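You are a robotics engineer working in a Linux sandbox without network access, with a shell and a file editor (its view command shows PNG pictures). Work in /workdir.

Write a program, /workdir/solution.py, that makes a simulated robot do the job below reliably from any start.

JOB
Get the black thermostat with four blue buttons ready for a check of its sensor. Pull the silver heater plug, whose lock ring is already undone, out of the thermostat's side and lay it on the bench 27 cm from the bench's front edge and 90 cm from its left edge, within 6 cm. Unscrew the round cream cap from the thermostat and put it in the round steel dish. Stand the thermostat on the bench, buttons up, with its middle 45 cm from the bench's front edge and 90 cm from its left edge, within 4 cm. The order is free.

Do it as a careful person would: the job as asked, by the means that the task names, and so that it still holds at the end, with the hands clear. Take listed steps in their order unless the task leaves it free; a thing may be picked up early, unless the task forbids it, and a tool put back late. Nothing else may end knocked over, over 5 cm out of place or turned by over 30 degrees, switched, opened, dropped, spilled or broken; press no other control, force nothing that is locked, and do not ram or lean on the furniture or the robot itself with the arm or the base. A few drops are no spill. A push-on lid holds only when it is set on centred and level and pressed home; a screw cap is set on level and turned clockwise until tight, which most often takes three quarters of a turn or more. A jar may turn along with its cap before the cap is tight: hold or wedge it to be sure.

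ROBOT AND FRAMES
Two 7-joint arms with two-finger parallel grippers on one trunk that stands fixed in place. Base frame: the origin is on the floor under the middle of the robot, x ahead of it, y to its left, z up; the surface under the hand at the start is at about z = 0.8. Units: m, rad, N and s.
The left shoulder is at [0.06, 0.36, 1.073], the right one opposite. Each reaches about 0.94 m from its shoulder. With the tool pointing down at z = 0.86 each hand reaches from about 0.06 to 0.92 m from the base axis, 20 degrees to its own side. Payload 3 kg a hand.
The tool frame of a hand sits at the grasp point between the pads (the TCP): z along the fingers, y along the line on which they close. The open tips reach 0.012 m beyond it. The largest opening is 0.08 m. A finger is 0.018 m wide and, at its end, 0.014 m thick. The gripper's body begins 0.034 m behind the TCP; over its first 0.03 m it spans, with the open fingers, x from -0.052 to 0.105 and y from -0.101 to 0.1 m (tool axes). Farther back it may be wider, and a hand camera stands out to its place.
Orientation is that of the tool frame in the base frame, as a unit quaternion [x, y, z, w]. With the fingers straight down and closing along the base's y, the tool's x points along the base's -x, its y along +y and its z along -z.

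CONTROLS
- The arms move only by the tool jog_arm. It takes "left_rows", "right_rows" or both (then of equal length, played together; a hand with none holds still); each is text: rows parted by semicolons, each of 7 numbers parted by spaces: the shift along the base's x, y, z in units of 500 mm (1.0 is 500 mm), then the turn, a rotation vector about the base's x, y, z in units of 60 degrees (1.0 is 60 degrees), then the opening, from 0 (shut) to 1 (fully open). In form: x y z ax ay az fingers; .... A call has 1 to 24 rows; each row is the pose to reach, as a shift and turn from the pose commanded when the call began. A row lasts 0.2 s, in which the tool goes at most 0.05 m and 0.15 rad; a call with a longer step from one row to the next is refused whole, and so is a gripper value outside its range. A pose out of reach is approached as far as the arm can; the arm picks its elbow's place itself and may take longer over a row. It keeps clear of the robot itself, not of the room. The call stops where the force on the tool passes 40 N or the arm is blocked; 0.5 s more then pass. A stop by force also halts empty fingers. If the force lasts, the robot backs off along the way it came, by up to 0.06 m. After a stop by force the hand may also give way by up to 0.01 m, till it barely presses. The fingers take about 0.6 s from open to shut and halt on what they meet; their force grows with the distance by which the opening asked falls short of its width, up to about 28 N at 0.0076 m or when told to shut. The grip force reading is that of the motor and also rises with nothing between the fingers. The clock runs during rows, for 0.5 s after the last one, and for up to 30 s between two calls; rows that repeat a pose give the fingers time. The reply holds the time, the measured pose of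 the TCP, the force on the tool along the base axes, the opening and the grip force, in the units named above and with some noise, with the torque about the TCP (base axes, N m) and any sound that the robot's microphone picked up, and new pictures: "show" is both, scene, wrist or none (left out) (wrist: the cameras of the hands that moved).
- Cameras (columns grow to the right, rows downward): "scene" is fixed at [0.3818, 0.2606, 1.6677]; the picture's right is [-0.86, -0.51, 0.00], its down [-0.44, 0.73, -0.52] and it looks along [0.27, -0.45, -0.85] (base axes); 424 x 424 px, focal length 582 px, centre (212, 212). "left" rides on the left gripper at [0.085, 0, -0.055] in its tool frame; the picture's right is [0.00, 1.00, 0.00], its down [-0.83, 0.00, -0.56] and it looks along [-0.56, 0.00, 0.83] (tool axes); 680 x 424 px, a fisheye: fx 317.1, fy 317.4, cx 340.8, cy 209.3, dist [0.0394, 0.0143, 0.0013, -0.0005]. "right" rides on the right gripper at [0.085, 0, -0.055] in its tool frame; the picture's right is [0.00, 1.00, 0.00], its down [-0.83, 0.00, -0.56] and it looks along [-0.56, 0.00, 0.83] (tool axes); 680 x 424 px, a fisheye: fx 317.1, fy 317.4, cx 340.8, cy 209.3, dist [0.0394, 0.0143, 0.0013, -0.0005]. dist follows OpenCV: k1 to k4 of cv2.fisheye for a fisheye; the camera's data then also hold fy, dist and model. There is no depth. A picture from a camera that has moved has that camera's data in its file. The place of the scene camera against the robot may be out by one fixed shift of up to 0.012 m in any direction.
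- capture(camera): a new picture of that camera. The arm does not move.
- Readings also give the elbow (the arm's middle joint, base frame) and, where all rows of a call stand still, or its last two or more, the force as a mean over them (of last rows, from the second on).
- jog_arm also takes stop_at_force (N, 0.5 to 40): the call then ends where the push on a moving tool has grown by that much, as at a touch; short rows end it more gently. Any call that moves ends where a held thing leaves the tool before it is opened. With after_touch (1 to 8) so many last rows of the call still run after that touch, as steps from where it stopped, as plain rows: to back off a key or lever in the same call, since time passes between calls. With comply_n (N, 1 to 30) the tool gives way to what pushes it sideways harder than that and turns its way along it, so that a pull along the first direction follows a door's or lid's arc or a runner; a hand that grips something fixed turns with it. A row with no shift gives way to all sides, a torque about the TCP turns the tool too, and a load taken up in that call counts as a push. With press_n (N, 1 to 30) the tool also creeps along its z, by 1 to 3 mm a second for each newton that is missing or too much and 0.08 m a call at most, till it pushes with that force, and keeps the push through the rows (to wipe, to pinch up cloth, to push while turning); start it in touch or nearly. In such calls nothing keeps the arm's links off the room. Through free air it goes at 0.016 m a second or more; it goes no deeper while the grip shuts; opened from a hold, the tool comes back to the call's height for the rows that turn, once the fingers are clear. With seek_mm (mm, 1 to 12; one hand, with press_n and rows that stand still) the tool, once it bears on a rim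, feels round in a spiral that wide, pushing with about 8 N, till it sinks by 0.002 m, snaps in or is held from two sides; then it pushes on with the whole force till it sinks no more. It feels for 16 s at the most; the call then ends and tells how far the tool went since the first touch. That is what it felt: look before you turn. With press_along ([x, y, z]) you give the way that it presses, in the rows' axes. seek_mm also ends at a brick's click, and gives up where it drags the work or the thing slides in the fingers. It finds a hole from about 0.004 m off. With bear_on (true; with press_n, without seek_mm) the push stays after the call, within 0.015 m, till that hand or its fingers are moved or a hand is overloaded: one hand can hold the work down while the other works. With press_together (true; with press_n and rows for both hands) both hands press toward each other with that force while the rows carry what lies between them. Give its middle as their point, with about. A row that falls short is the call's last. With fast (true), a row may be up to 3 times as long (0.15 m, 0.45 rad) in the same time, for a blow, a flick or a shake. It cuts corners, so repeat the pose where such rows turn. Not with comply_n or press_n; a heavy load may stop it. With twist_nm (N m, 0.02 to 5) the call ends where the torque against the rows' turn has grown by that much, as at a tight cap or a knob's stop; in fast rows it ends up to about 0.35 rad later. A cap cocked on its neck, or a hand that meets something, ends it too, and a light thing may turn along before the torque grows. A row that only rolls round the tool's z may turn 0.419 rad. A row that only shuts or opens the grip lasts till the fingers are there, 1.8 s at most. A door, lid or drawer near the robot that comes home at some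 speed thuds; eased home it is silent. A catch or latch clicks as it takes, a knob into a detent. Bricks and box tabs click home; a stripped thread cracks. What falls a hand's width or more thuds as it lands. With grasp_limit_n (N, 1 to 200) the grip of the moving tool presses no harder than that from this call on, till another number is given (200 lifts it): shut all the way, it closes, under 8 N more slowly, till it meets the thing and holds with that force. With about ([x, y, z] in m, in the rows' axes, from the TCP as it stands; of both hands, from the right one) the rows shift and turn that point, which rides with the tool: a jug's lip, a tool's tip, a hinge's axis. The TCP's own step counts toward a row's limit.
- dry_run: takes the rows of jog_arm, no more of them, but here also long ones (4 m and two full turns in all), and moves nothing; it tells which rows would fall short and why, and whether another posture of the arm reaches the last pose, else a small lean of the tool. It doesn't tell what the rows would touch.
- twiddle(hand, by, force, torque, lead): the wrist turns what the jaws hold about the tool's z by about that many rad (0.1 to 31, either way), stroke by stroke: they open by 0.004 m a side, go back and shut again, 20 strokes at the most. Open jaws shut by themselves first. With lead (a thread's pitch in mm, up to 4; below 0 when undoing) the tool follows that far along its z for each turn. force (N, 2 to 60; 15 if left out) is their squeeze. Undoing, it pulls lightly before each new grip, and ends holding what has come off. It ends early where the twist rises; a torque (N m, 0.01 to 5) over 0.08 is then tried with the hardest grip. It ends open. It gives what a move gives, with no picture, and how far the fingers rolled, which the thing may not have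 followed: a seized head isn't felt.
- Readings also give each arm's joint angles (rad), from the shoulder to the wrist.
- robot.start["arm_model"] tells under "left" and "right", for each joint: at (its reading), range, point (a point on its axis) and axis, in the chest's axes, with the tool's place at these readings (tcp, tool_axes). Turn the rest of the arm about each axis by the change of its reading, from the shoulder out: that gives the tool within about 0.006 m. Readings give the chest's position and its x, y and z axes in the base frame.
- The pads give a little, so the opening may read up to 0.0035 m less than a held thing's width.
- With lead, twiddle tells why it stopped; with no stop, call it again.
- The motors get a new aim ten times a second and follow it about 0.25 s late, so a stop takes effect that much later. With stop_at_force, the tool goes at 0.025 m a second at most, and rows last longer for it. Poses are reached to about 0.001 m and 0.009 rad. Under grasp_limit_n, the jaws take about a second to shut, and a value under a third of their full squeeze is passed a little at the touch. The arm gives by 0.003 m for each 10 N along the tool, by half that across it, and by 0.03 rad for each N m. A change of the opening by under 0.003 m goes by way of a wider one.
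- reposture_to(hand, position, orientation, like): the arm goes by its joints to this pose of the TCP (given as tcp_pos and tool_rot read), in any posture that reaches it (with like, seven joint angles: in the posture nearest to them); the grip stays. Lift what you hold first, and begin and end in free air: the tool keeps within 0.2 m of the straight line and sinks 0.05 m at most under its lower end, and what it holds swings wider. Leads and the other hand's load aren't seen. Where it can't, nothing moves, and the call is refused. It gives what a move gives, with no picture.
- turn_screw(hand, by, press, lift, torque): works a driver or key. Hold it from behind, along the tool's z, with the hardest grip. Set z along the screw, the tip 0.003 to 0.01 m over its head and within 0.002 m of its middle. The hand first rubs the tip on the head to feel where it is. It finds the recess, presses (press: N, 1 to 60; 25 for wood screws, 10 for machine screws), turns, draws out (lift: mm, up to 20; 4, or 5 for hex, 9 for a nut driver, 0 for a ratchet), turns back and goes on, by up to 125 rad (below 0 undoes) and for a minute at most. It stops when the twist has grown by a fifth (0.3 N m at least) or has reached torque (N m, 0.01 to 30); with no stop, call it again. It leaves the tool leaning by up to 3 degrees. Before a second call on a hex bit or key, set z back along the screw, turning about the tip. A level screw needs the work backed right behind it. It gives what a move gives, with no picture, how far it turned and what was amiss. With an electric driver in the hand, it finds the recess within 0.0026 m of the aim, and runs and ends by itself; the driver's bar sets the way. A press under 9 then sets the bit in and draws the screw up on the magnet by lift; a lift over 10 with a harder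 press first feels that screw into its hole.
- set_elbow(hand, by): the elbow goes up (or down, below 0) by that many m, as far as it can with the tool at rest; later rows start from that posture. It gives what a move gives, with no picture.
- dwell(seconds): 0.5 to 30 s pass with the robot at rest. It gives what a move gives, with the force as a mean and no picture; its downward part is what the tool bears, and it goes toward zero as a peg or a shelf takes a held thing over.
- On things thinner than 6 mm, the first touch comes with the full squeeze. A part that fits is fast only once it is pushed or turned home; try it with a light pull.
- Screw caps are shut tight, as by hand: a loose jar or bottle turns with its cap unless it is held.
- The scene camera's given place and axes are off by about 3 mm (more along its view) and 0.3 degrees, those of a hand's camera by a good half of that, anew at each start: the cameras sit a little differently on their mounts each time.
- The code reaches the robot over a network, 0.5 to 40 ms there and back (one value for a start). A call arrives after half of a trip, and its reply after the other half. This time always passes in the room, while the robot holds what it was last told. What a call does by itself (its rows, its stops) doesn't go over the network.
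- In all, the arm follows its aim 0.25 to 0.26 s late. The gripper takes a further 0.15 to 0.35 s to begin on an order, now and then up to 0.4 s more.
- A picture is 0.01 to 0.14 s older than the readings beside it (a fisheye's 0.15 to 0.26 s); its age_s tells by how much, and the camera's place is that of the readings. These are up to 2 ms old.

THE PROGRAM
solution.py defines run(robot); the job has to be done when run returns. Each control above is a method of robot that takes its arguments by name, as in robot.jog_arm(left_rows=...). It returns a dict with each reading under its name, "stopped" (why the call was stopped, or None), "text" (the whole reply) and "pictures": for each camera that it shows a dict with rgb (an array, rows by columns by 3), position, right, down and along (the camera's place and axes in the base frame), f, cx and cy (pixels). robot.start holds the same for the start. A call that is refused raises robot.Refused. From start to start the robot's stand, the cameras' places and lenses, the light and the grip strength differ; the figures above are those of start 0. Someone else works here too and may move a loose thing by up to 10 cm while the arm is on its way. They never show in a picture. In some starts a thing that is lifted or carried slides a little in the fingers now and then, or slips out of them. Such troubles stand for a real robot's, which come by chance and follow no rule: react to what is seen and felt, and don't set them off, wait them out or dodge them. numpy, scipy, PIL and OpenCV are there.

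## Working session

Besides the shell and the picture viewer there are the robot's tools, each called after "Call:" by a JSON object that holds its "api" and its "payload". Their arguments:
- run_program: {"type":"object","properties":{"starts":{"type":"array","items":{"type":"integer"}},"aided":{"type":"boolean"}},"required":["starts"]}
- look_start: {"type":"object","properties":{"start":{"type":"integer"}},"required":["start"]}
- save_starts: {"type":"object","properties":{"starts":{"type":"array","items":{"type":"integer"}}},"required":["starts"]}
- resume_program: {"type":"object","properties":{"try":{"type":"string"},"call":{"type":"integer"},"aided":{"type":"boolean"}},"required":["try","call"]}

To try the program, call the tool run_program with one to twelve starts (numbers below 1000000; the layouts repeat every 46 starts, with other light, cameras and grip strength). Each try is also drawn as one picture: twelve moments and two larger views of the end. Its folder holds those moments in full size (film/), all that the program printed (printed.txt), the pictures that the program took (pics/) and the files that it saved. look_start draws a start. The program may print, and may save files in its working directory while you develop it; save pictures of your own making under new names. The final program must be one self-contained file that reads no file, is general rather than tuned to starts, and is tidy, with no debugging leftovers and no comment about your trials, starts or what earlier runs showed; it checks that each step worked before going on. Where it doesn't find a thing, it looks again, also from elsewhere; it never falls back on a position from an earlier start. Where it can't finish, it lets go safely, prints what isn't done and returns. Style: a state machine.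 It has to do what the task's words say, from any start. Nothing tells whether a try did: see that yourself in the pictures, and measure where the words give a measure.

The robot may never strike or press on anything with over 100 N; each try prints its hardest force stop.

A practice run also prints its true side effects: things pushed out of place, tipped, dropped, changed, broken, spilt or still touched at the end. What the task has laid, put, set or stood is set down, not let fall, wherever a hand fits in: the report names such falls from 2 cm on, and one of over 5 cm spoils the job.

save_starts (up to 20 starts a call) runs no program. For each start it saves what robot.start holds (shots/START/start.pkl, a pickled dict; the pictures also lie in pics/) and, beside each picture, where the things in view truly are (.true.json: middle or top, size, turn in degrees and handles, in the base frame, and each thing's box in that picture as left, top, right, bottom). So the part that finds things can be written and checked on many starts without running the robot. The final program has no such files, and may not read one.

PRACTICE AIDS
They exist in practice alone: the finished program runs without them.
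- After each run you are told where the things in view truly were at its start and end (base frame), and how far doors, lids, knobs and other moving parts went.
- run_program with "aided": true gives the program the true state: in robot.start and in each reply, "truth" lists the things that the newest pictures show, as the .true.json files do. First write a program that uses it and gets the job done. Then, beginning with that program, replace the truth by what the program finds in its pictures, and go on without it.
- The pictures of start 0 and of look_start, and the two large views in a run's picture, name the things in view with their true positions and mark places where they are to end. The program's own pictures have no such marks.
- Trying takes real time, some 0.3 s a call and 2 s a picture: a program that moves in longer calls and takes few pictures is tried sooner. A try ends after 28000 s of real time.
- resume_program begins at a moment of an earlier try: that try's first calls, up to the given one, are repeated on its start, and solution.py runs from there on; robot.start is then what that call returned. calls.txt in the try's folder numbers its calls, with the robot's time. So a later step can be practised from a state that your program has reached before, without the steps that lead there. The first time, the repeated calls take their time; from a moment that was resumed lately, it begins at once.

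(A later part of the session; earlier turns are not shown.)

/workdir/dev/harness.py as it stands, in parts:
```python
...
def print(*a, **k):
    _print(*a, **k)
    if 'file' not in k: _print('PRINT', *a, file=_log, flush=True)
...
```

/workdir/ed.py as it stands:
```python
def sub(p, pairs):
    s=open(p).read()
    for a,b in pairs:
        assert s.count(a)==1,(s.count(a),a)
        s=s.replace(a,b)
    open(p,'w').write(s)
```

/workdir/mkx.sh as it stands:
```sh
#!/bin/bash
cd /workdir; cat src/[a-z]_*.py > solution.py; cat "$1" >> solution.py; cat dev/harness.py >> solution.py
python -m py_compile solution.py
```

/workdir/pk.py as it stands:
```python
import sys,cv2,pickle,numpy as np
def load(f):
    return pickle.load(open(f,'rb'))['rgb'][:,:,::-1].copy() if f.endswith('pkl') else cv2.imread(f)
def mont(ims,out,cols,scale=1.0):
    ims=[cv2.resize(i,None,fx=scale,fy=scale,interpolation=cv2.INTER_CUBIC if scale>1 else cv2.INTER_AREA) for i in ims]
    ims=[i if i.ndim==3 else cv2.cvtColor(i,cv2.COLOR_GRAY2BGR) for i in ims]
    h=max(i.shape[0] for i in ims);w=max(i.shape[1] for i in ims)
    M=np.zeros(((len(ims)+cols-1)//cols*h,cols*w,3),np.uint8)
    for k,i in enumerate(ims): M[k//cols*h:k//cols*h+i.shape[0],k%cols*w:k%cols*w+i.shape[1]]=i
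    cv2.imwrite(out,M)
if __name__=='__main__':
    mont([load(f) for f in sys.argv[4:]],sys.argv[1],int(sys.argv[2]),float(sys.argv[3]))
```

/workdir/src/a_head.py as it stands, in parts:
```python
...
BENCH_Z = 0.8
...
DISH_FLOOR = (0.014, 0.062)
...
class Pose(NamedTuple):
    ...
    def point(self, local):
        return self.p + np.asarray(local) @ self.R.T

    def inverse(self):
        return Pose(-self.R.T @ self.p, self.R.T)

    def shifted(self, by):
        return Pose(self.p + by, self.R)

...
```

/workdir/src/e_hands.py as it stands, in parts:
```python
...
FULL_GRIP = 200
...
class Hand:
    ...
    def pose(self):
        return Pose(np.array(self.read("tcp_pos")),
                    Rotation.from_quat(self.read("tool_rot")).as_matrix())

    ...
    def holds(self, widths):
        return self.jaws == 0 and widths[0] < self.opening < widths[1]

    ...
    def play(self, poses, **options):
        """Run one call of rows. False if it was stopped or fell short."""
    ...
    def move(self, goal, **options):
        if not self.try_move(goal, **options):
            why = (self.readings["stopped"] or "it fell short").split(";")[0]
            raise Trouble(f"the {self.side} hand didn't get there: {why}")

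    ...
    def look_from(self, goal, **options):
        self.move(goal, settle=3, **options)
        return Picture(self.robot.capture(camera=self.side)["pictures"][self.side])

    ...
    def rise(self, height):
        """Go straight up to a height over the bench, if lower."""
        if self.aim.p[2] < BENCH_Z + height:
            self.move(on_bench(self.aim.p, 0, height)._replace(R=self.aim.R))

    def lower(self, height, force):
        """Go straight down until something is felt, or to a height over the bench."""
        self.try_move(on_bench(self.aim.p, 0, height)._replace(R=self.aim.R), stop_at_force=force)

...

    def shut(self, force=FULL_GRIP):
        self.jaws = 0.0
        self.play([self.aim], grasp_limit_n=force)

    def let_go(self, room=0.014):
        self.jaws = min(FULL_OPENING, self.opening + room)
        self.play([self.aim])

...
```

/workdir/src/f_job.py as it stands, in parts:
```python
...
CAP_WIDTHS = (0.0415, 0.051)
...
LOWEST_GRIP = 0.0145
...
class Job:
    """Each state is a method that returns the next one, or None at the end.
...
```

View /workdir/runs/039_start9/film.png

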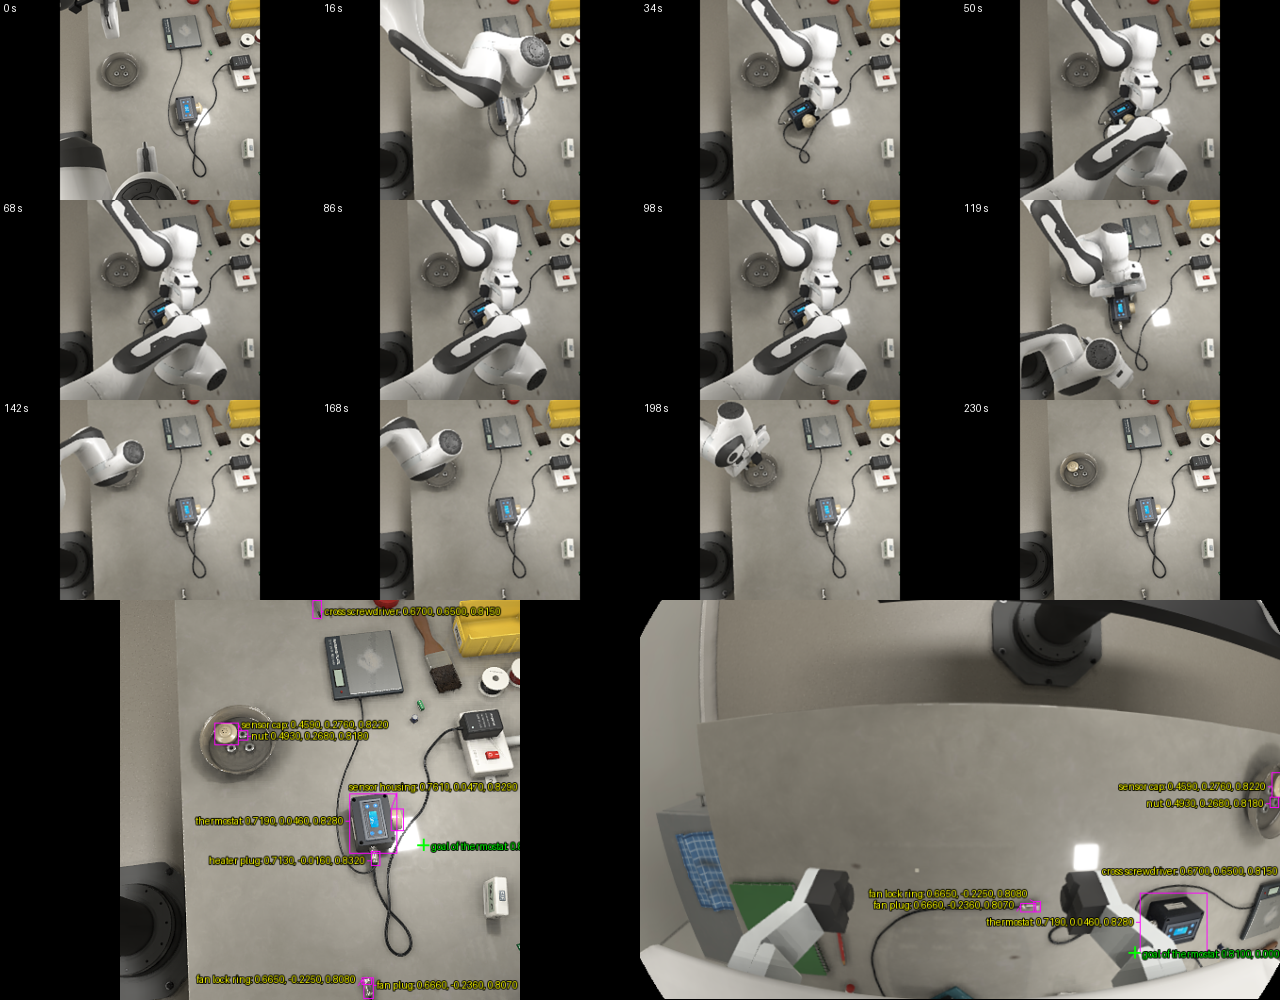

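```bash
cd /workdir; for f in dev/x4.py dev/x5.py dev/x6.py; do echo "## $f"; cat $f | cut -c1-170; done; sed -n 88,96p runs/039_start9/calls.txt | cut -c1-220
```

```text
## dev/x4.py
OFF = np.array([0, -0.0046, 0])
def run(robot):
    job = Job(robot); right, left = job.right, job.left
    left.bear_down(12); print(robot.last['text'][:200], left.force, left.pose.p)
    case = left.pose @ CASE_GRIP.inverse()
    axis, middle = case.R[:, 0], case.point(CAP_MIDDLE)
    def on_axis(out, roll):
        return Pose(middle + axis * out, case.R @ turn(X, roll) @ axes(-X, -Y))
    def rep(tag):
        t = robot.truth; r = robot.last
        loc = lambda n: np.round(1000 * case.inverse().point(t[n]['centre']))
        print(tag, 'o', right.opening, 'F', np.round(case.R.T @ right.force, 1), 'M', np.round(case.R.T @ r['right_moment'], 2)[0], 'tcp', np.round(1000 * case.inverse().
    right.move(on_axis(0.145, 60))
    a, b = (find_cap_on_neck(right.look_from(on_axis(0.065, roll), jaws=CAP_JAWS), case) for roll in (60, -5))
    c = pivot(a, b, axis, -65)
    print('seen', *(np.round(1000 * case.inverse().point(v), 1) for v in (a, b, c, robot.truth['sensor cap']['centre'])))
    middle = c + case.R @ OFF
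    right.move(on_axis(0.02, -5))
    right.home_in(on_axis(0, -5), stop_at_force=6); rep('in')
    right.shut(); rep('shut')
    for a in range(5, 61, 11):
        ok = right.try_move(on_axis(0, a), settle=1)
        rep(a)
        if not ok: break
    right.let_go(); right.move(on_axis(0.05, 60))
    a0 = left.aim
    left.move(a0.shifted(0.005 * Z), settle=2); print('lifted', 1000 * (left.pose.p - a0.p), left.force)
## dev/x5.py

def run(robot):
    job = Job(robot); right, left = job.right, job.left
    def err(h): 
        return np.round(1000 * (h.pose.p - h.aim.p), 1), np.round(1000 * Rotation.from_matrix(h.pose.R @ h.aim.R.T).as_rotvec())
    case = tipped(on_bench(WORK_PLACE, WORK_YAW), WORK_TILT).shifted(0.1 * Z)
    axis, middle = case.R[:, 0], case.point(CAP_MIDDLE)
    def on_axis(out, roll):
        return Pose(middle + axis * out, case.R @ turn(X, roll) @ axes(-X, -Y))
    def show(tag): print(tag, robot.t, *err(right))
    def hold():
        right.readings.update(robot.dwell(seconds=1.5)); show('   dwell')
    right.move(PARKS['right'], settle=3); show('park'); hold()
    print(robot.last['text'])
    print([k for k in robot.last])
    right.move(on_axis(0.145, 0)); show('far')
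    right.move(on_axis(0.065, -5), settle=3); show('near'); hold()
    right.move(on_axis(0.065, 60), settle=3, sweep=0.3); show('roll'); hold()
    right.move(on_axis(0.02, -5)); show('2cm')
    right.move(on_axis(0, -5), stop_at_force=6, settle=1); show('in')
    for k in range(2):
        right.move(on_axis(0, 60), sweep=0.3, settle=3); show('60')
        right.move(on_axis(0, -5), sweep=0.3, settle=1); show('-5')
    print(robot.dry_run(**right.rows([on_axis(0.01, -5)]))['text'])
    g = PARKS['right']
    r = robot.reposture_to(hand='right', position=list(g.p), orientation=list(Rotation.from_matrix(g.R).as_quat()), like=robot.start['right_joint angles'])
    right.readings.update(r); right.aim = g; show('repost'); print(r['text']); hold()
    right.move(on_axis(0.145, 0)); show('far')
    right.move(on_axis(0.065, -5), settle=3); show('near')
    right.move(on_axis(0.02, -5)); show('2cm')
    right.move(on_axis(0, -5), stop_at_force=6, settle=1); show('in')
## dev/x6.py

def run(robot):
    job = Job(robot); right = job.right
    job.left.park(); right.park(); job.scene()
    p = np.array(robot.truth['fan plug']['centre'])
    rng = np.random.default_rng(int(robot.start['pictures']['scene']['rgb'].sum()) % 1000)
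    for swing, lean in ((0, 25), (50, 30), (-50, 30)):
        pose = view_of(on_bench(p[:2] + rng.uniform(-0.05, 0.05, 2)).p, right.bearing(p) + swing, lean, 0.21)
        if right.reaches(pose): right.look_from(pose)
    for h in (101, 200):
        right.look_from(Pose(on_bench(p, 0, LOWEST_GRIP).p, leaning(h, 0)).backed(0.07), jaws=0.04)
88 136.1 s capture
89 137.4 s jog_arm
90 138.3 s jog_arm
91 139.7 s jog_arm
92 141.3 s jog_arm
93 142.0 s jog_arm
94 142.9 s jog_arm
95 144.4 s jog_arm
96 145.1 s jog_arm
```

```bash
cd /workdir && python pk.py v/a.png 2 1 runs/039_start9/p088_put_cap_right.pkl runs/039_start9/p102_put_cap_right.pkl; for d in runs/039_*; do echo $d; grep -A8 "^  \.[0-9]* [0-9.]* put_cap r p=\[0.[0-9]*, 0.[0-9]*, 0.84" $d/log.txt | grep -v "STOP\|find_\|SHORT" | head -9 | cut -c1-100 | grep -v check_cap; done | head -90
```

```text
runs/039_start12
  .88 137.6 put_cap r p=[0.4657, 0.3254, 0.8446] F=[-0.2, 0.7, -0.5] o=0.0802,0.0462
  .89 138.5 put_cap r p=[0.4647, 0.3277, 0.8448] F=[-1.5, -0.3, 0.3] o=0.0802,0.0462
      TRUE 139.6 sensor cap [0.465, 0.327, 0.831] -67.0 26
  .90 139.6 put_cap r p=[0.4645, 0.3274, 0.8302] F=[-1.4, -0.3, 4.1] o=0.0802,0.0462
      TRUE 141.1 sensor cap [0.461, 0.329, 0.822] -61.0 0
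  .91 141.1 put_cap r p=[0.4653, 0.327, 0.8293] F=[-0.23, -0.31, 3.04] o=0.0802,0.0537
  .92 141.8 put_cap r p=[0.4645, 0.3267, 0.8292] F=[-0.1, 0.0, 1.0] o=0.0802,0.0537
  .93 142.8 put_cap r p=[0.4648, 0.3269, 0.8803] F=[-0.2, 0.0, 0.8] o=0.0802,0.0537
runs/039_start13
  .121 185.4 put_cap r p=[0.5172, 0.2773, 0.8444] F=[0.3, -0.3, -0.3] o=0.0798,0.046
      TRUE 186.3 sensor cap [0.513, 0.278, 0.846] -71.0 32
  .122 186.3 put_cap r p=[0.5132, 0.2776, 0.8441] F=[-0.5, -0.1, -1.7] o=0.0798,0.046
      TRUE 187.8 sensor cap [0.512, 0.277, 0.832] -70.0 31
  .123 187.8 put_cap r p=[0.5121, 0.2768, 0.8309] F=[0.5, 0.0, 0.4] o=0.0798,0.046
      TRUE 189.0 sensor cap [0.509, 0.276, 0.822] -65.0 0
  .124 189.0 put_cap r p=[0.512, 0.2768, 0.8308] F=[0.19, 0.16, 0.1] o=0.0798,0.053
  .125 189.7 put_cap r p=[0.512, 0.2769, 0.8297] F=[0.4, 0.2, -0.4] o=0.0798,0.053
  .126 190.7 put_cap r p=[0.513, 0.2763, 0.8818] F=[0.1, 0.1, 0.6] o=0.0798,0.053
runs/039_start17
  .89 134.0 put_cap r p=[0.4655, 0.3251, 0.846] F=[0.4, -1.7, -0.1] o=0.0798,0.0458
      TRUE 135.2 sensor cap [0.468, 0.321, 0.829] -72.0 19
  .90 135.2 put_cap r p=[0.4648, 0.3249, 0.8303] F=[0.1, 0.5, 3.1] o=0.0798,0.0458
      TRUE 136.6 sensor cap [0.464, 0.322, 0.822] -68.0 0
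  .91 136.6 put_cap r p=[0.4648, 0.324, 0.8292] F=[0.33, -0.04, 1.61] o=0.0798,0.0554
  .92 137.8 put_cap r p=[0.4662, 0.3242, 0.8301] F=[-0.5, -0.3, 0.7] o=0.0798,0.0534
  .93 138.8 put_cap r p=[0.466, 0.3245, 0.8806] F=[-0.2, 0.2, 0.1] o=0.0798,0.0534
runs/039_start18
  .88 138.5 put_cap r p=[0.5143, 0.2746, 0.8443] F=[0.3, -0.1, -0.6] o=0.0801,0.0458
      TRUE 139.7 sensor cap [0.515, 0.275, 0.832] -71.0 28
  .89 139.7 put_cap r p=[0.5139, 0.2755, 0.8308] F=[-0.6, -0.2, 3.2] o=0.0801,0.046
      TRUE 141.3 sensor cap [0.51, 0.276, 0.822] -62.0 0
  .90 141.3 put_cap r p=[0.5145, 0.2746, 0.829] F=[-0.09, -0.37, 2.31] o=0.0801,0.0528
  .91 142.1 put_cap r p=[0.5144, 0.2745, 0.829] F=[0.8, 0.7, 0.6] o=0.0801,0.0527
  .92 143.0 put_cap r p=[0.514, 0.2752, 0.8793] F=[0.1, -0.4, -0.5] o=0.0801,0.0527
runs/039_start19
  .91 137.9 put_cap r p=[0.4653, 0.2748, 0.8444] F=[-0.7, 0.7, -0.2] o=0.0801,0.0457
      TRUE 139.1 sensor cap [0.465, 0.277, 0.831] -67.0 27
  .92 139.1 put_cap r p=[0.4643, 0.2766, 0.8301] F=[-2.1, 0.4, 2.9] o=0.0801,0.0457
      TRUE 140.9 sensor cap [0.462, 0.276, 0.822] -64.0 0
  .93 140.9 put_cap r p=[0.4648, 0.2759, 0.829] F=[0.16, 0.32, 1.18] o=0.0801,0.0539
  .94 142.1 put_cap r p=[0.4649, 0.276, 0.8304] F=[-0.7, 0.7, -0.3] o=0.0801,0.0538
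  .95 143.6 put_cap r p=[0.463, 0.2754, 0.8787] F=[0.6, 0.4, -0.2] o=0.0801,0.0538
runs/039_start20
  .90 142.7 put_cap r p=[0.4142, 0.2755, 0.8455] F=[0.3, 0.3, -0.3] o=0.0799,0.046
      TRUE 143.9 sensor cap [0.416, 0.275, 0.832] -69.0 30
  .91 143.9 put_cap r p=[0.4157, 0.2758, 0.8305] F=[-1.9, -0.9, 3.7] o=0.0799,0.046
      TRUE 145.6 sensor cap [0.413, 0.279, 0.822] -66.0 0
  .92 145.6 put_cap r p=[0.4158, 0.2758, 0.829] F=[0.09, -0.46, 2.1] o=0.0799,0.0535
  .93 146.3 put_cap r p=[0.4158, 0.2756, 0.83] F=[-0.3, -0.2, -0.6] o=0.0799,0.0535
  .94 147.3 put_cap r p=[0.4138, 0.2758, 0.8791] F=[0.5, -0.5, -0.2] o=0.0799,0.0535
runs/039_start21
  .88 137.9 put_cap r p=[0.4678, 0.2277, 0.8444] F=[0.3, 0.3, -1.1] o=0.0804,0.046
      TRUE 139.1 sensor cap [0.467, 0.228, 0.83] -72.0 24
  .89 139.1 put_cap r p=[0.4667, 0.2284, 0.8292] F=[-1.0, 1.5, 3.1] o=0.0804,0.046
      TRUE 140.3 sensor cap [0.466, 0.228, 0.822] -68.0 0
  .90 140.3 put_cap r p=[0.4676, 0.2272, 0.8292] F=[0.12, 0.48, 2.88] o=0.0804,0.0528
  .91 141.0 put_cap r p=[0.4667, 0.2266, 0.8291] F=[0.5, -0.3, 1.0] o=0.0804,0.0528
  .92 142.1 put_cap r p=[0.467, 0.228, 0.8807] F=[-0.2, -0.1, 1.0] o=0.0804,0.0528
runs/039_start22
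  .89 136.8 put_cap r p=[0.4659, 0.3283, 0.8442] F=[0.4, 0.0, -0.1] o=0.0801,0.0459
      TRUE 138.3 sensor cap [0.467, 0.328, 0.832] -70.0 30
  .90 138.3 put_cap r p=[0.4662, 0.3285, 0.8314] F=[-0.4, -1.0, 1.0] o=0.0801,0.0459
      TRUE 139.4 sensor cap [0.464, 0.333, 0.822] -65.0 0
      TRUE 139.4 steel parts dish [0.489, 0.305, 0.821] -95.0 0
  .91 139.4 put_cap r p=[0.4654, 0.3294, 0.8315] F=[0.3, -0.53, 0.46] o=0.0801,0.0532
  .92 140.2 put_cap r p=[0.4657, 0.3295, 0.8292] F=[0.5, 0.2, -0.9] o=0.0801,0.0532
  .93 141.2 put_cap r p=[0.4659, 0.328, 0.8799] F=[-0.2, 0.0, 0.0] o=0.0801,0.0532
runs/039_start23
  .88 137.0 put_cap r p=[0.5149, 0.2763, 0.8451] F=[0.8, -0.7, -0.3] o=0.0799,0.0453
  .89 137.9 put_cap r p=[0.5137, 0.2731, 0.8446] F=[-0.2, 0.3, -0.9] o=0.0799,0.0453
      TRUE 139.1 sensor cap [0.511, 0.275, 0.832] -74.0 30
  .90 139.1 put_cap r p=[0.5133, 0.2728, 0.829] F=[1.5, 0.6, 2.8] o=0.0799,0.0453
  .91 140.2 put_cap r p=[0.5136, 0.2727, 0.829] F=[0.23, 0.1, 2.46] o=0.0799,0.052
  .92 141.0 put_cap r p=[0.513, 0.2723, 0.829] F=[0.1, -0.2, 1.3] o=0.0799,0.052
      TRUE 141.9 sensor cap [0.509, 0.271, 0.881] -74.0 30
  .93 141.9 put_cap r p=[0.5133, 0.2712, 0.8785] F=[0.2, -0.3, -0.5] o=0.0799,0.052
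runs/039_start9
  .90 138.3 put_cap r p=[0.463, 0.2744, 0.8442] F=[-0.5, -0.6, -0.7] o=0.08,0.046
      TRUE 139.7 sensor cap [0.463, 0.274, 0.832] -69.0 28
  .91 139.7 put_cap r p=[0.4626, 0.2742, 0.8313] F=[-0.6, -0.4, -0.1] o=0.08,0.0457
  .92 141.3 put_cap r p=[0.4619, 0.2745, 0.8318] F=[0.12, 0.12, -0.03] o=0.08,0.0526
  .93 142.0 put_cap r p=[0.4617, 0.2746, 0.8306] F=[-1.1, 0.6, 0.2] o=0.08,0.0526
      TRUE 142.9 sensor cap [0.463, 0.278, 0.881] -72.0 30
  .94 142.9 put_cap r p=[0.4616, 0.2756, 0.8812] F=[-0.4, 0.2, 0.0] o=0.08,0.0526
--
```

```bash
cd /workdir && cat > dev/x7.py <<'E'

def run(robot):
    job = Job(robot); h = job.right
    def rep(tag):
        t = robot.truth['sensor cap']
        print(tag, 'o', h.opening, 'F', np.round(h.force, 1), 'tcp z', h.pose.p[2], 'cap in tool', np.round(1000 * h.pose.inverse().point(t['centre'])), t['centre'][2], t['tilt'])
    h.lower(DISH_FLOOR[0] + LOWEST_GRIP, 5); rep('low')
    h.let_go(0.007); rep('open7')
    h.let_go(0.007); rep('open14')
    h.rise(0.045); rep('up')
    h.look_from(h.aim); rep('wait')
    h.let_go(0.007); rep('open21')
    h.look_from(h.aim); rep('wait')
E
./mkx.sh dev/x7.py
```

```text
(no output)
```

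Call:
{"api": "resume_program", "payload": {"try": "039_start9", "call": 90, "aided": true}}

```text
start 9: the program ran to its end; ended at 147 s after 9 calls; force stops 0; side effects: sensor cap is still touched; picture: runs/040_start9/film.png
truly, at the start (base frame, m): heater plug middle [0.714, -0.013, 0.832], turned 104.0 degrees; sensor housing middle [0.762, 0.051, 0.829], slid to 0.0 (shut 0.0, open 0.0); thermostat middle [0.72, 0.05, 0.828], turned -90.0 degrees; nut middle [0.498, 0.268, 0.818], turned -70.0 degrees; nut middle [0.508, 0.236, 0.818], turned -40.0 degrees; nut middle [0.472, 0.242, 0.818], turned -90.0 degrees; steel parts dish middle [0.49, 0.25, 0.821], turned -90.0 degrees; fan lock ring middle [0.665, -0.225, 0.808], turned to 360.0 degrees (shut 0.0, open 360.0); fan plug middle [0.666, -0.236, 0.807], turned 11.0 degrees; heater lead middle [0.695, 0.122, 0.805]; heater lock ring middle [0.714, -0.002, 0.832], turned to 360.0 degrees (shut 0.0, open 360.0); warming plate middle [0.765, 0.41, 0.808], turned -90.0 degrees; supply lead middle [0.779, -0.009, 0.807]; fan lead middle [0.782, -0.432, 0.802]; sensor cap middle [0.775, 0.051, 0.829], turned -90.0 degrees; capacitor middle [0.85, 0.265, 0.807], turned -60.0 degrees
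truly, at the end (base frame, m): heater plug middle [0.713, -0.016, 0.832], turned 100.0 degrees; sensor housing middle [0.761, 0.047, 0.829], slid to 0.0 (shut 0.0, open 0.0); thermostat middle [0.719, 0.046, 0.828], turned -90.0 degrees; sensor cap middle [0.47, 0.283, 0.847], turned -71.0 degrees; nut middle [0.494, 0.268, 0.818], turned -65.0 degrees; nut middle [0.469, 0.241, 0.818], turned -86.0 degrees; steel parts dish middle [0.486, 0.25, 0.821], turned -86.0 degrees; nut middle [0.505, 0.237, 0.818], turned -36.0 degrees; heater lead middle [0.693, 0.122, 0.805]; warming plate middle [0.765, 0.41, 0.808], turned -90.0 degrees; heater lock ring middle [0.713, -0.005, 0.832], turned to 360.0 degrees (shut 0.0, open 360.0); cross screwdriver middle [0.67, 0.65, 0.815], turned -78.0 degrees; capacitor middle [0.85, 0.265, 0.807], turned -60.0 degrees; terminal block middle [0.87, 0.295, 0.805], turned -78.0 degrees; supply lead middle [0.776, -0.01, 0.807]
truly, parts that move: sensor housing slides from 0 (shut) to 0 (open) mm: 0 at the start, 0 to 0 on the way, 0 at the end; fan lock ring turns from 0 (shut) to 360 (open) degrees: 360 at the start, 360 to 360 on the way, 360 at the end; heater lock ring turns from 0 (shut) to 360 (open) degrees: 360 at the start, 360 to 360 on the way, 360 at the end; unit button slides from 0 (shut) to 2 (open) mm: -0 at the start, -0 to -0 on the way, -0 at the end; socket switch turns from -12 (shut) to 12 (open) degrees: 12 at the start, 12 to 12 on the way, 12 at the end
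low o 0.0459 F [0.4 0.8 0.6] tcp z 0.8315 cap in tool [-0.  0. -1.] 0.832 29
open7 o 0.0547 F [ 0.4 -0.  -0. ] tcp z 0.8319 cap in tool [ 1.  5. -1.] 0.833 30
open14 o 0.0612 F [ 0.3 -0.2 -0.3] tcp z 0.832 cap in tool [ 1.  8. -1.] 0.833 30
up o 0.0616 F [ 0.  -0.1 -0.3] tcp z 0.8457 cap in tool [ 0.  8. -0.] 0.846 30
wait o 0.0616 F [ 0.1  0.1 -0.2] tcp z 0.8462 cap in tool [ 1.  8. -1.] 0.847 30
open21 o 0.0686 F [-0.1  0.   0.1] tcp z 0.8461 cap in tool [ 1. 11. -1.] 0.847 30
wait o 0.0686 F [ 0.1  0.  -0.1] tcp z 0.8461 cap in tool [ 1. 11. -1.] 0.847 30
```

```bash
cd /workdir && cat > dev/x7.py <<'E'

def run(robot):
    job = Job(robot); h = job.right
    def rep(tag):
        t = robot.truth['sensor cap']
        print(tag, 'o', h.opening, 'F', np.round(h.force, 1), 'tcp z', h.pose.p[2], 'cap in tool', np.round(1000 * h.pose.inverse().point(t['centre'])), t['centre'][2], t['tilt'])
    h.lower(DISH_FLOOR[0] + LOWEST_GRIP, 5); rep('low')
    h.let_go(0.014); rep('open')
    a = h.aim
    for k, side in enumerate((1, -1, 1, -1, 0)):
        h.move(Pose(a.p + 0.003 * side * a.R[:, 1] - 0.001 * (k + 1) * Z, a.R), stride=0.002); rep(side)
    h.rise(0.045); rep('up')
E
./mkx.sh dev/x7.py
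```

```text
(no output)
```

Call:
{"api": "resume_program", "payload": {"try": "039_start9", "call": 90, "aided": true}}

```text
start 9: the program ran to its end; ended at 148 s after 8 calls; force stops 0; side effects: none; picture: runs/041_start9/film.png
truly, at the start (base frame, m): heater plug middle [0.714, -0.013, 0.832], turned 104.0 degrees; sensor housing middle [0.762, 0.051, 0.829], slid to 0.0 (shut 0.0, open 0.0); thermostat middle [0.72, 0.05, 0.828], turned -90.0 degrees; nut middle [0.498, 0.268, 0.818], turned -70.0 degrees; nut middle [0.508, 0.236, 0.818], turned -40.0 degrees; nut middle [0.472, 0.242, 0.818], turned -90.0 degrees; steel parts dish middle [0.49, 0.25, 0.821], turned -90.0 degrees; fan lock ring middle [0.665, -0.225, 0.808], turned to 360.0 degrees (shut 0.0, open 360.0); fan plug middle [0.666, -0.236, 0.807], turned 11.0 degrees; heater lead middle [0.695, 0.122, 0.805]; heater lock ring middle [0.714, -0.002, 0.832], turned to 360.0 degrees (shut 0.0, open 360.0); warming plate middle [0.765, 0.41, 0.808], turned -90.0 degrees; supply lead middle [0.779, -0.009, 0.807]; fan lead middle [0.782, -0.432, 0.802]; sensor cap middle [0.775, 0.051, 0.829], turned -90.0 degrees; capacitor middle [0.85, 0.265, 0.807], turned -60.0 degrees
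truly, at the end (base frame, m): heater plug middle [0.713, -0.016, 0.832], turned 100.0 degrees; sensor housing middle [0.761, 0.047, 0.829], slid to 0.0 (shut 0.0, open 0.0); thermostat middle [0.719, 0.046, 0.828], turned -90.0 degrees; work bench top [0.75, 0.05, 0.8], turned -90.0 degrees; sensor cap middle [0.464, 0.281, 0.822], turned -71.0 degrees; nut middle [0.495, 0.269, 0.818], turned -68.0 degrees; nut middle [0.468, 0.244, 0.818], turned -90.0 degrees; steel parts dish middle [0.485, 0.252, 0.821], turned -90.0 degrees; nut middle [0.503, 0.238, 0.818], turned -40.0 degrees; heater lead middle [0.693, 0.122, 0.805]; warming plate middle [0.765, 0.41, 0.808], turned -90.0 degrees; heater lock ring middle [0.713, -0.005, 0.832], turned to 360.0 degrees (shut 0.0, open 360.0); capacitor middle [0.85, 0.265, 0.807], turned -60.0 degrees; cross screwdriver middle [0.67, 0.65, 0.815], turned -78.0 degrees; terminal block middle [0.87, 0.295, 0.805], turned -78.0 degrees; supply lead middle [0.776, -0.01, 0.807]
truly, parts that move: sensor housing slides from 0 (shut) to 0 (open) mm: 0 at the start, 0 to 0 on the way, 0 at the end; fan lock ring turns from 0 (shut) to 360 (open) degrees: 360 at the start, 360 to 360 on the way, 360 at the end; heater lock ring turns from 0 (shut) to 360 (open) degrees: 360 at the start, 360 to 360 on the way, 360 at the end
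low o 0.0459 F [0.4 0.8 0.6] tcp z 0.8315 cap in tool [-0.  0. -1.] 0.832 29
open o 0.0599 F [ 0.6 -0.1  0.3] tcp z 0.8327 cap in tool [ 0.  7. -0.] 0.833 30
1 o 0.0596 F [-0.4 -2.1  1.7] tcp z 0.832 cap in tool [0. 7. 0.] 0.832 30
-1 o 0.0595 F [0.8 1.  1.1] tcp z 0.8312 cap in tool [ 1.  6. -1.] 0.832 30
1 o 0.0595 F [-1.  -0.1  0.4] tcp z 0.8301 cap in tool [ 2.  7. -1.] 0.832 28
-1 o 0.0594 F [1.4 0.8 0.5] tcp z 0.8296 cap in tool [-0.  7.  9.] 0.822 0
0 o 0.06 F [-1.1  0.   3.1] tcp z 0.8292 cap in tool [-0.  4.  8.] 0.822 0
up o 0.0597 F [ 0.4 -0.6  0.4] tcp z 0.8456 cap in tool [-8.  4. 23.] 0.822 0
```

```bash
cd /workdir && cat > dev/x7.py <<'E'

def run(robot):
    job = Job(robot); h = job.right
    def rep(tag):
        t = robot.truth['sensor cap']
        print(tag, 'o', h.opening, 'F', np.round(h.force, 1), 'tcp z', h.pose.p[2], 'cap in tool', np.round(1000 * h.pose.inverse().point(t['centre'])), t['centre'][2], t['tilt'])
    h.lower(DISH_FLOOR[0] + LOWEST_GRIP, 5); rep('low')
    h.let_go(0.010); rep('open')
    while h.aim.p[2] > 0.8295:
        h.move(h.aim.shifted(-0.002 * Z)); rep('down')
    h.rise(0.045); rep('up')
E
./mkx.sh dev/x7.py
```

```text
(no output)
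```

Call:
{"api": "resume_program", "payload": {"try": "038_start12", "call": 118, "aided": true}}

```text
start 12: the program ran to its end; ended at 183 s after 8 calls; force stops 0; side effects: none; picture: runs/042_start12/film.png
truly, at the start (base frame, m): heater plug middle [0.714, 0.037, 0.832], turned 104.0 degrees; sensor housing middle [0.762, 0.101, 0.829], slid to 0.0 (shut 0.0, open 0.0); thermostat middle [0.72, 0.1, 0.828], turned -90.0 degrees; nut middle [0.498, 0.318, 0.818], turned -70.0 degrees; nut middle [0.472, 0.292, 0.818], turned -90.0 degrees; nut middle [0.508, 0.286, 0.818], turned -40.0 degrees; steel parts dish middle [0.49, 0.3, 0.821], turned -90.0 degrees; fan lock ring middle [0.665, -0.175, 0.808], turned to 360.0 degrees (shut 0.0, open 360.0); fan plug middle [0.666, -0.186, 0.807], turned 11.0 degrees; heater lead middle [0.695, 0.172, 0.805]; heater lock ring middle [0.714, 0.048, 0.832], turned to 360.0 degrees (shut 0.0, open 360.0); warming plate middle [0.765, 0.46, 0.808], turned -90.0 degrees; supply lead middle [0.779, 0.041, 0.807]; sensor cap middle [0.775, 0.101, 0.829], turned -90.0 degrees; capacitor middle [0.85, 0.315, 0.807], turned -60.0 degrees
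truly, at the end (base frame, m): heater plug middle [0.711, 0.033, 0.832], turned 94.0 degrees; sensor housing middle [0.76, 0.096, 0.829], slid to 0.0 (shut 0.0, open 0.0); thermostat middle [0.718, 0.095, 0.828], turned -90.0 degrees; sensor cap middle [0.464, 0.327, 0.822], turned -98.0 degrees; nut middle [0.472, 0.292, 0.818], turned -90.0 degrees; nut middle [0.498, 0.318, 0.818], turned -70.0 degrees; steel parts dish middle [0.49, 0.3, 0.821], turned -90.0 degrees; nut middle [0.508, 0.286, 0.818], turned -40.0 degrees; heater lead middle [0.67, 0.169, 0.805]; warming plate middle [0.756, 0.446, 0.808], turned -95.0 degrees; capacitor middle [0.85, 0.315, 0.807], turned -60.0 degrees; cross screwdriver middle [0.67, 0.7, 0.815], turned -78.0 degrees; terminal block middle [0.87, 0.345, 0.805], turned -78.0 degrees; supply lead middle [0.78, 0.041, 0.807]
truly, parts that move: sensor housing slides from 0 (shut) to 0 (open) mm: 0 at the start, 0 to 0 on the way, 0 at the end; fan lock ring turns from 0 (shut) to 360 (open) degrees: 360 at the start, 360 to 360 on the way, 360 at the end; heater lock ring turns from 0 (shut) to 360 (open) degrees: 360 at the start, 360 to 360 on the way, 360 at the end; unit button slides from 0 (shut) to 2 (open) mm: -0 at the start, -0 to -0 on the way, -0 at the end; socket switch turns from -12 (shut) to 12 (open) degrees: 12 at the start, 12 to 12 on the way, 12 at the end; fan rotor turns from 0 (shut) to 360 (open) degrees: -0 at the start, -0 to -0 on the way, -0 at the end
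low o 0.0458 F [-0.4 -0.2  1.2] tcp z 0.8383 cap in tool [-3.  0.  6.] 0.832 27
open o 0.0557 F [ 0.2  0.  -0. ] tcp z 0.8383 cap in tool [-4. -5.  5.] 0.832 29
down o 0.0556 F [-0.8  0.   0.8] tcp z 0.8368 cap in tool [-3. -5.  4.] 0.832 30
down o 0.0557 F [ 1.6 -0.8  1.7] tcp z 0.8346 cap in tool [-2. -5.  1.] 0.833 32
down o 0.0554 F [ 0.8 -0.7  5.5] tcp z 0.8343 cap in tool [-3. -6. -0.] 0.833 33
down o 0.0554 F [ 0.9 -2.1  5.5] tcp z 0.8338 cap in tool [-3. -6. -1.] 0.833 34
down o 0.0555 F [ 0.7 -0.9  7.4] tcp z 0.8319 cap in tool [-4.  0.  9.] 0.822 2
up o 0.0555 F [ 0.1 -0.4 -0.1] tcp z 0.8431 cap in tool [-11.   1.  18.] 0.822 0
```

```bash
cd /workdir && python - <<'E'
from ed import sub
sub('src/e_hands.py', [('''    def shut(self, force=FULL_GRIP):''', '''    def rub_down(self, height):
        """Sink to a height over the bench, swinging a little along the jaws' line."""
        start = self.aim
        depth = max(0.0, start.p[2] - BENCH_Z - height)
        self.play([start.shifted(0.004 * np.sin(6 * np.pi * k) * start.R[:, 1] - depth * k * Z)
                   for k in np.arange(1, 25) / 24])

    def shut(self, force=FULL_GRIP):''')])
E
cat > dev/x7.py <<'E'

def run(robot):
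    job = Job(robot); h = job.right
    def rep(tag):
        t = robot.truth['sensor cap']
        print(tag, 'o', h.opening, 'F', np.round(h.force, 1), 'tcp z', h.pose.p[2], 'cap in tool', np.round(1000 * h.pose.inverse().point(t['centre'])), t['centre'][2], t['tilt'], robot.truth['steel parts dish']['centre'])
    for k in range(4):
        h.lower(DISH_FLOOR[0] + LOWEST_GRIP, 5); rep('low')
        h.let_go(); rep('open')
        h.rub_down(DISH_FLOOR[0] + LOWEST_GRIP); rep('rubbed')
        h.rise(0.052); h.shut(10); rep('up')
        if not h.holds(CAP_WIDTHS): break
E
./mkx.sh dev/x7.py
```

```text
(no output)
```

Call:
{"api": "resume_program", "payload": {"try": "039_start9", "call": 90, "aided": true}}

```text
start 9: the program ran to its end; ended at 152 s after 5 calls; force stops 0; side effects: none; picture: runs/043_start9/film.png
truly, at the start (base frame, m): heater plug middle [0.714, -0.013, 0.832], turned 104.0 degrees; sensor housing middle [0.762, 0.051, 0.829], slid to 0.0 (shut 0.0, open 0.0); thermostat middle [0.72, 0.05, 0.828], turned -90.0 degrees; nut middle [0.498, 0.268, 0.818], turned -70.0 degrees; nut middle [0.508, 0.236, 0.818], turned -40.0 degrees; nut middle [0.472, 0.242, 0.818], turned -90.0 degrees; steel parts dish middle [0.49, 0.25, 0.821], turned -90.0 degrees; fan lock ring middle [0.665, -0.225, 0.808], turned to 360.0 degrees (shut 0.0, open 360.0); fan plug middle [0.666, -0.236, 0.807], turned 11.0 degrees; heater lead middle [0.695, 0.122, 0.805]; heater lock ring middle [0.714, -0.002, 0.832], turned to 360.0 degrees (shut 0.0, open 360.0); warming plate middle [0.765, 0.41, 0.808], turned -90.0 degrees; supply lead middle [0.779, -0.009, 0.807]; fan lead middle [0.782, -0.432, 0.802]; sensor cap middle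 [0.775, 0.051, 0.829], turned -90.0 degrees; capacitor middle [0.85, 0.265, 0.807], turned -60.0 degrees
truly, at the end (base frame, m): heater plug middle [0.713, -0.016, 0.832], turned 100.0 degrees; sensor housing middle [0.761, 0.047, 0.829], slid to 0.0 (shut 0.0, open 0.0); thermostat middle [0.719, 0.046, 0.828], turned -90.0 degrees; work bench top [0.75, 0.05, 0.8], turned -90.0 degrees; sensor cap middle [0.462, 0.281, 0.822], turned -71.0 degrees; nut middle [0.467, 0.244, 0.818], turned -89.0 degrees; nut middle [0.494, 0.269, 0.818], turned -66.0 degrees; steel parts dish middle [0.484, 0.253, 0.821], turned -89.0 degrees; nut middle [0.503, 0.239, 0.818], turned -39.0 degrees; heater lead middle [0.693, 0.122, 0.805]; warming plate middle [0.765, 0.41, 0.808], turned -90.0 degrees; heater lock ring middle [0.713, -0.005, 0.832], turned to 360.0 degrees (shut 0.0, open 360.0); cross screwdriver middle [0.67, 0.65, 0.815], turned -78.0 degrees; capacitor middle [0.85, 0.265, 0.807], turned -60.0 degrees; terminal block middle [0.87, 0.295, 0.805], turned -78.0 degrees; supply lead middle [0.776, -0.01, 0.807]
truly, parts that move: sensor housing slides from 0 (shut) to 0 (open) mm: 0 at the start, 0 to 0 on the way, 0 at the end; fan lock ring turns from 0 (shut) to 360 (open) degrees: 360 at the start, 360 to 360 on the way, 360 at the end; heater lock ring turns from 0 (shut) to 360 (open) degrees: 360 at the start, 360 to 360 on the way, 360 at the end
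low o 0.0459 F [0.4 0.8 0.6] tcp z 0.8315 cap in tool [-0.  0. -1.] 0.832 29 [0.49, 0.25, 0.821]
open o 0.0599 F [ 0.6 -0.1  0.3] tcp z 0.8327 cap in tool [ 0.  7. -0.] 0.833 30 [0.487, 0.25, 0.821]
rubbed o 0.06 F [ 0.  -0.9  0.2] tcp z 0.8292 cap in tool [1. 4. 9.] 0.822 0 [0.484, 0.253, 0.821]
up o 0.0 F [-0.  -0.   0.1] tcp z 0.8542 cap in tool [-12.   3.  30.] 0.822 0 [0.484, 0.253, 0.821]
```

Call:
{"api": "resume_program", "payload": {"try": "038_start12", "call": 118, "aided": true}}

```text
start 12: the program ran to its end; ended at 189 s after 5 calls; force stops 0; side effects: none; picture: runs/044_start12/film.png
truly, at the start (base frame, m): heater plug middle [0.714, 0.037, 0.832], turned 104.0 degrees; sensor housing middle [0.762, 0.101, 0.829], slid to 0.0 (shut 0.0, open 0.0); thermostat middle [0.72, 0.1, 0.828], turned -90.0 degrees; nut middle [0.498, 0.318, 0.818], turned -70.0 degrees; nut middle [0.472, 0.292, 0.818], turned -90.0 degrees; nut middle [0.508, 0.286, 0.818], turned -40.0 degrees; steel parts dish middle [0.49, 0.3, 0.821], turned -90.0 degrees; fan lock ring middle [0.665, -0.175, 0.808], turned to 360.0 degrees (shut 0.0, open 360.0); fan plug middle [0.666, -0.186, 0.807], turned 11.0 degrees; heater lead middle [0.695, 0.172, 0.805]; heater lock ring middle [0.714, 0.048, 0.832], turned to 360.0 degrees (shut 0.0, open 360.0); warming plate middle [0.765, 0.46, 0.808], turned -90.0 degrees; supply lead middle [0.779, 0.041, 0.807]; sensor cap middle [0.775, 0.101, 0.829], turned -90.0 degrees; capacitor middle [0.85, 0.315, 0.807], turned -60.0 degrees
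truly, at the end (base frame, m): heater plug middle [0.711, 0.033, 0.832], turned 94.0 degrees; sensor housing middle [0.76, 0.096, 0.829], slid to 0.0 (shut 0.0, open 0.0); thermostat middle [0.718, 0.095, 0.828], turned -90.0 degrees; work bench top [0.75, 0.1, 0.8], turned -90.0 degrees; sensor cap middle [0.456, 0.333, 0.822], turned -99.0 degrees; nut middle [0.463, 0.3, 0.818], turned -102.0 degrees; nut middle [0.494, 0.32, 0.818], turned -82.0 degrees; steel parts dish middle [0.482, 0.305, 0.821], turned -102.0 degrees; nut middle [0.497, 0.287, 0.818], turned -52.0 degrees; heater lead middle [0.67, 0.169, 0.805]; warming plate middle [0.756, 0.446, 0.808], turned -95.0 degrees; capacitor middle [0.85, 0.315, 0.807], turned -60.0 degrees; cross screwdriver middle [0.67, 0.7, 0.815], turned -78.0 degrees; terminal block middle [0.87, 0.345, 0.805], turned -78.0 degrees; supply lead middle [0.78, 0.041, 0.807]
truly, parts that move: sensor housing slides from 0 (shut) to 0 (open) mm: 0 at the start, 0 to 0 on the way, 0 at the end; fan lock ring turns from 0 (shut) to 360 (open) degrees: 360 at the start, 360 to 360 on the way, 360 at the end; heater lock ring turns from 0 (shut) to 360 (open) degrees: 360 at the start, 360 to 360 on the way, 360 at the end
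low o 0.0458 F [-0.4 -0.2  1.2] tcp z 0.8383 cap in tool [-3.  0.  6.] 0.832 27 [0.49, 0.3, 0.821]
open o 0.0596 F [ 0.1 -0.4  0.4] tcp z 0.8386 cap in tool [-3. -7.  6.] 0.832 30 [0.49, 0.3, 0.821]
rubbed o 0.0597 F [-0.8 -0.4  2.3] tcp z 0.8291 cap in tool [ 5. -0. 11.] 0.822 0 [0.482, 0.305, 0.821]
up o 0.0 F [ 0. -0.  0.] tcp z 0.8508 cap in tool [-6. -0. 29.] 0.822 0 [0.482, 0.305, 0.821]
```

Call:
{"api": "resume_program", "payload": {"try": "039_start23", "call": 89, "aided": true}}

```text
start 23: the program ran to its end; ended at 151 s after 5 calls; force stops 0; side effects: none; picture: runs/045_start23/film.png
truly, at the start (base frame, m): heater plug middle [0.764, -0.013, 0.832], turned 104.0 degrees; sensor housing middle [0.812, 0.051, 0.829], slid to 0.0 (shut 0.0, open 0.0); thermostat middle [0.77, 0.05, 0.828], turned -90.0 degrees; nut middle [0.558, 0.236, 0.818], turned -40.0 degrees; nut middle [0.548, 0.268, 0.818], turned -70.0 degrees; steel parts dish middle [0.54, 0.25, 0.821], turned -90.0 degrees; nut middle [0.522, 0.242, 0.818], turned -90.0 degrees; heater lead middle [0.745, 0.122, 0.805]; fan lock ring middle [0.715, -0.225, 0.808], turned to 360.0 degrees (shut 0.0, open 360.0); fan plug middle [0.716, -0.236, 0.807], turned 11.0 degrees; heater lock ring middle [0.764, -0.002, 0.832], turned to 360.0 degrees (shut 0.0, open 360.0); sensor cap middle [0.825, 0.051, 0.829], turned -90.0 degrees; warming plate middle [0.815, 0.41, 0.808], turned -90.0 degrees; capacitor middle [0.9, 0.265, 0.807], turned -60.0 degrees; terminal block middle [0.92, 0.295, 0.805], turned -78.0 degrees; supply lead middle [0.829, -0.009, 0.807]
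truly, at the end (base frame, m): heater plug middle [0.763, -0.012, 0.832], turned 98.0 degrees; sensor housing middle [0.811, 0.051, 0.829], slid to 0.0 (shut 0.0, open 0.0); thermostat middle [0.769, 0.051, 0.828], turned -90.0 degrees; sensor cap middle [0.505, 0.272, 0.822], turned -61.0 degrees; nut middle [0.541, 0.27, 0.818], turned -64.0 degrees; nut middle [0.518, 0.242, 0.818], turned -84.0 degrees; steel parts dish middle [0.535, 0.252, 0.821], turned -84.0 degrees; nut middle [0.554, 0.24, 0.818], turned -34.0 degrees; heater lead middle [0.721, 0.128, 0.805]; warming plate middle [0.81, 0.405, 0.808], turned -94.0 degrees; heater lock ring middle [0.763, -0.001, 0.832], turned to 360.0 degrees (shut 0.0, open 360.0); capacitor middle [0.9, 0.265, 0.807], turned -60.0 degrees; terminal block middle [0.92, 0.295, 0.805], turned -78.0 degrees; cross screwdriver middle [0.72, 0.65, 0.815], turned -78.0 degrees; supply lead middle [0.828, -0.006, 0.807]
truly, parts that move: sensor housing slides from 0 (shut) to 0 (open) mm: 0 at the start, 0 to 0 on the way, 0 at the end; fan lock ring turns from 0 (shut) to 360 (open) degrees: 360 at the start, 360 to 360 on the way, 360 at the end; heater lock ring turns from 0 (shut) to 360 (open) degrees: 360 at the start, 360 to 360 on the way, 360 at the end; unit button slides from 0 (shut) to 2 (open) mm: -0 at the start, -0 to -0 on the way, -0 at the end; socket switch turns from -12 (shut) to 12 (open) degrees: 12 at the start, 12 to 12 on the way, 12 at the end
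low o 0.0452 F [0.  0.6 1.3] tcp z 0.8291 cap in tool [ 4. -0. -1.] 0.832 30 [0.54, 0.25, 0.821]
open o 0.0594 F [1.  0.3 2.2] tcp z 0.8291 cap in tool [ 4. -7. -1.] 0.832 30 [0.537, 0.251, 0.821]
rubbed o 0.0593 F [0.4 0.4 1. ] tcp z 0.829 cap in tool [ 2. -6.  9.] 0.822 0 [0.535, 0.252, 0.821]
up o 0.0 F [ 0.1  0.  -0. ] tcp z 0.8516 cap in tool [-10.  -6.  28.] 0.822 0 [0.535, 0.252, 0.821]
```

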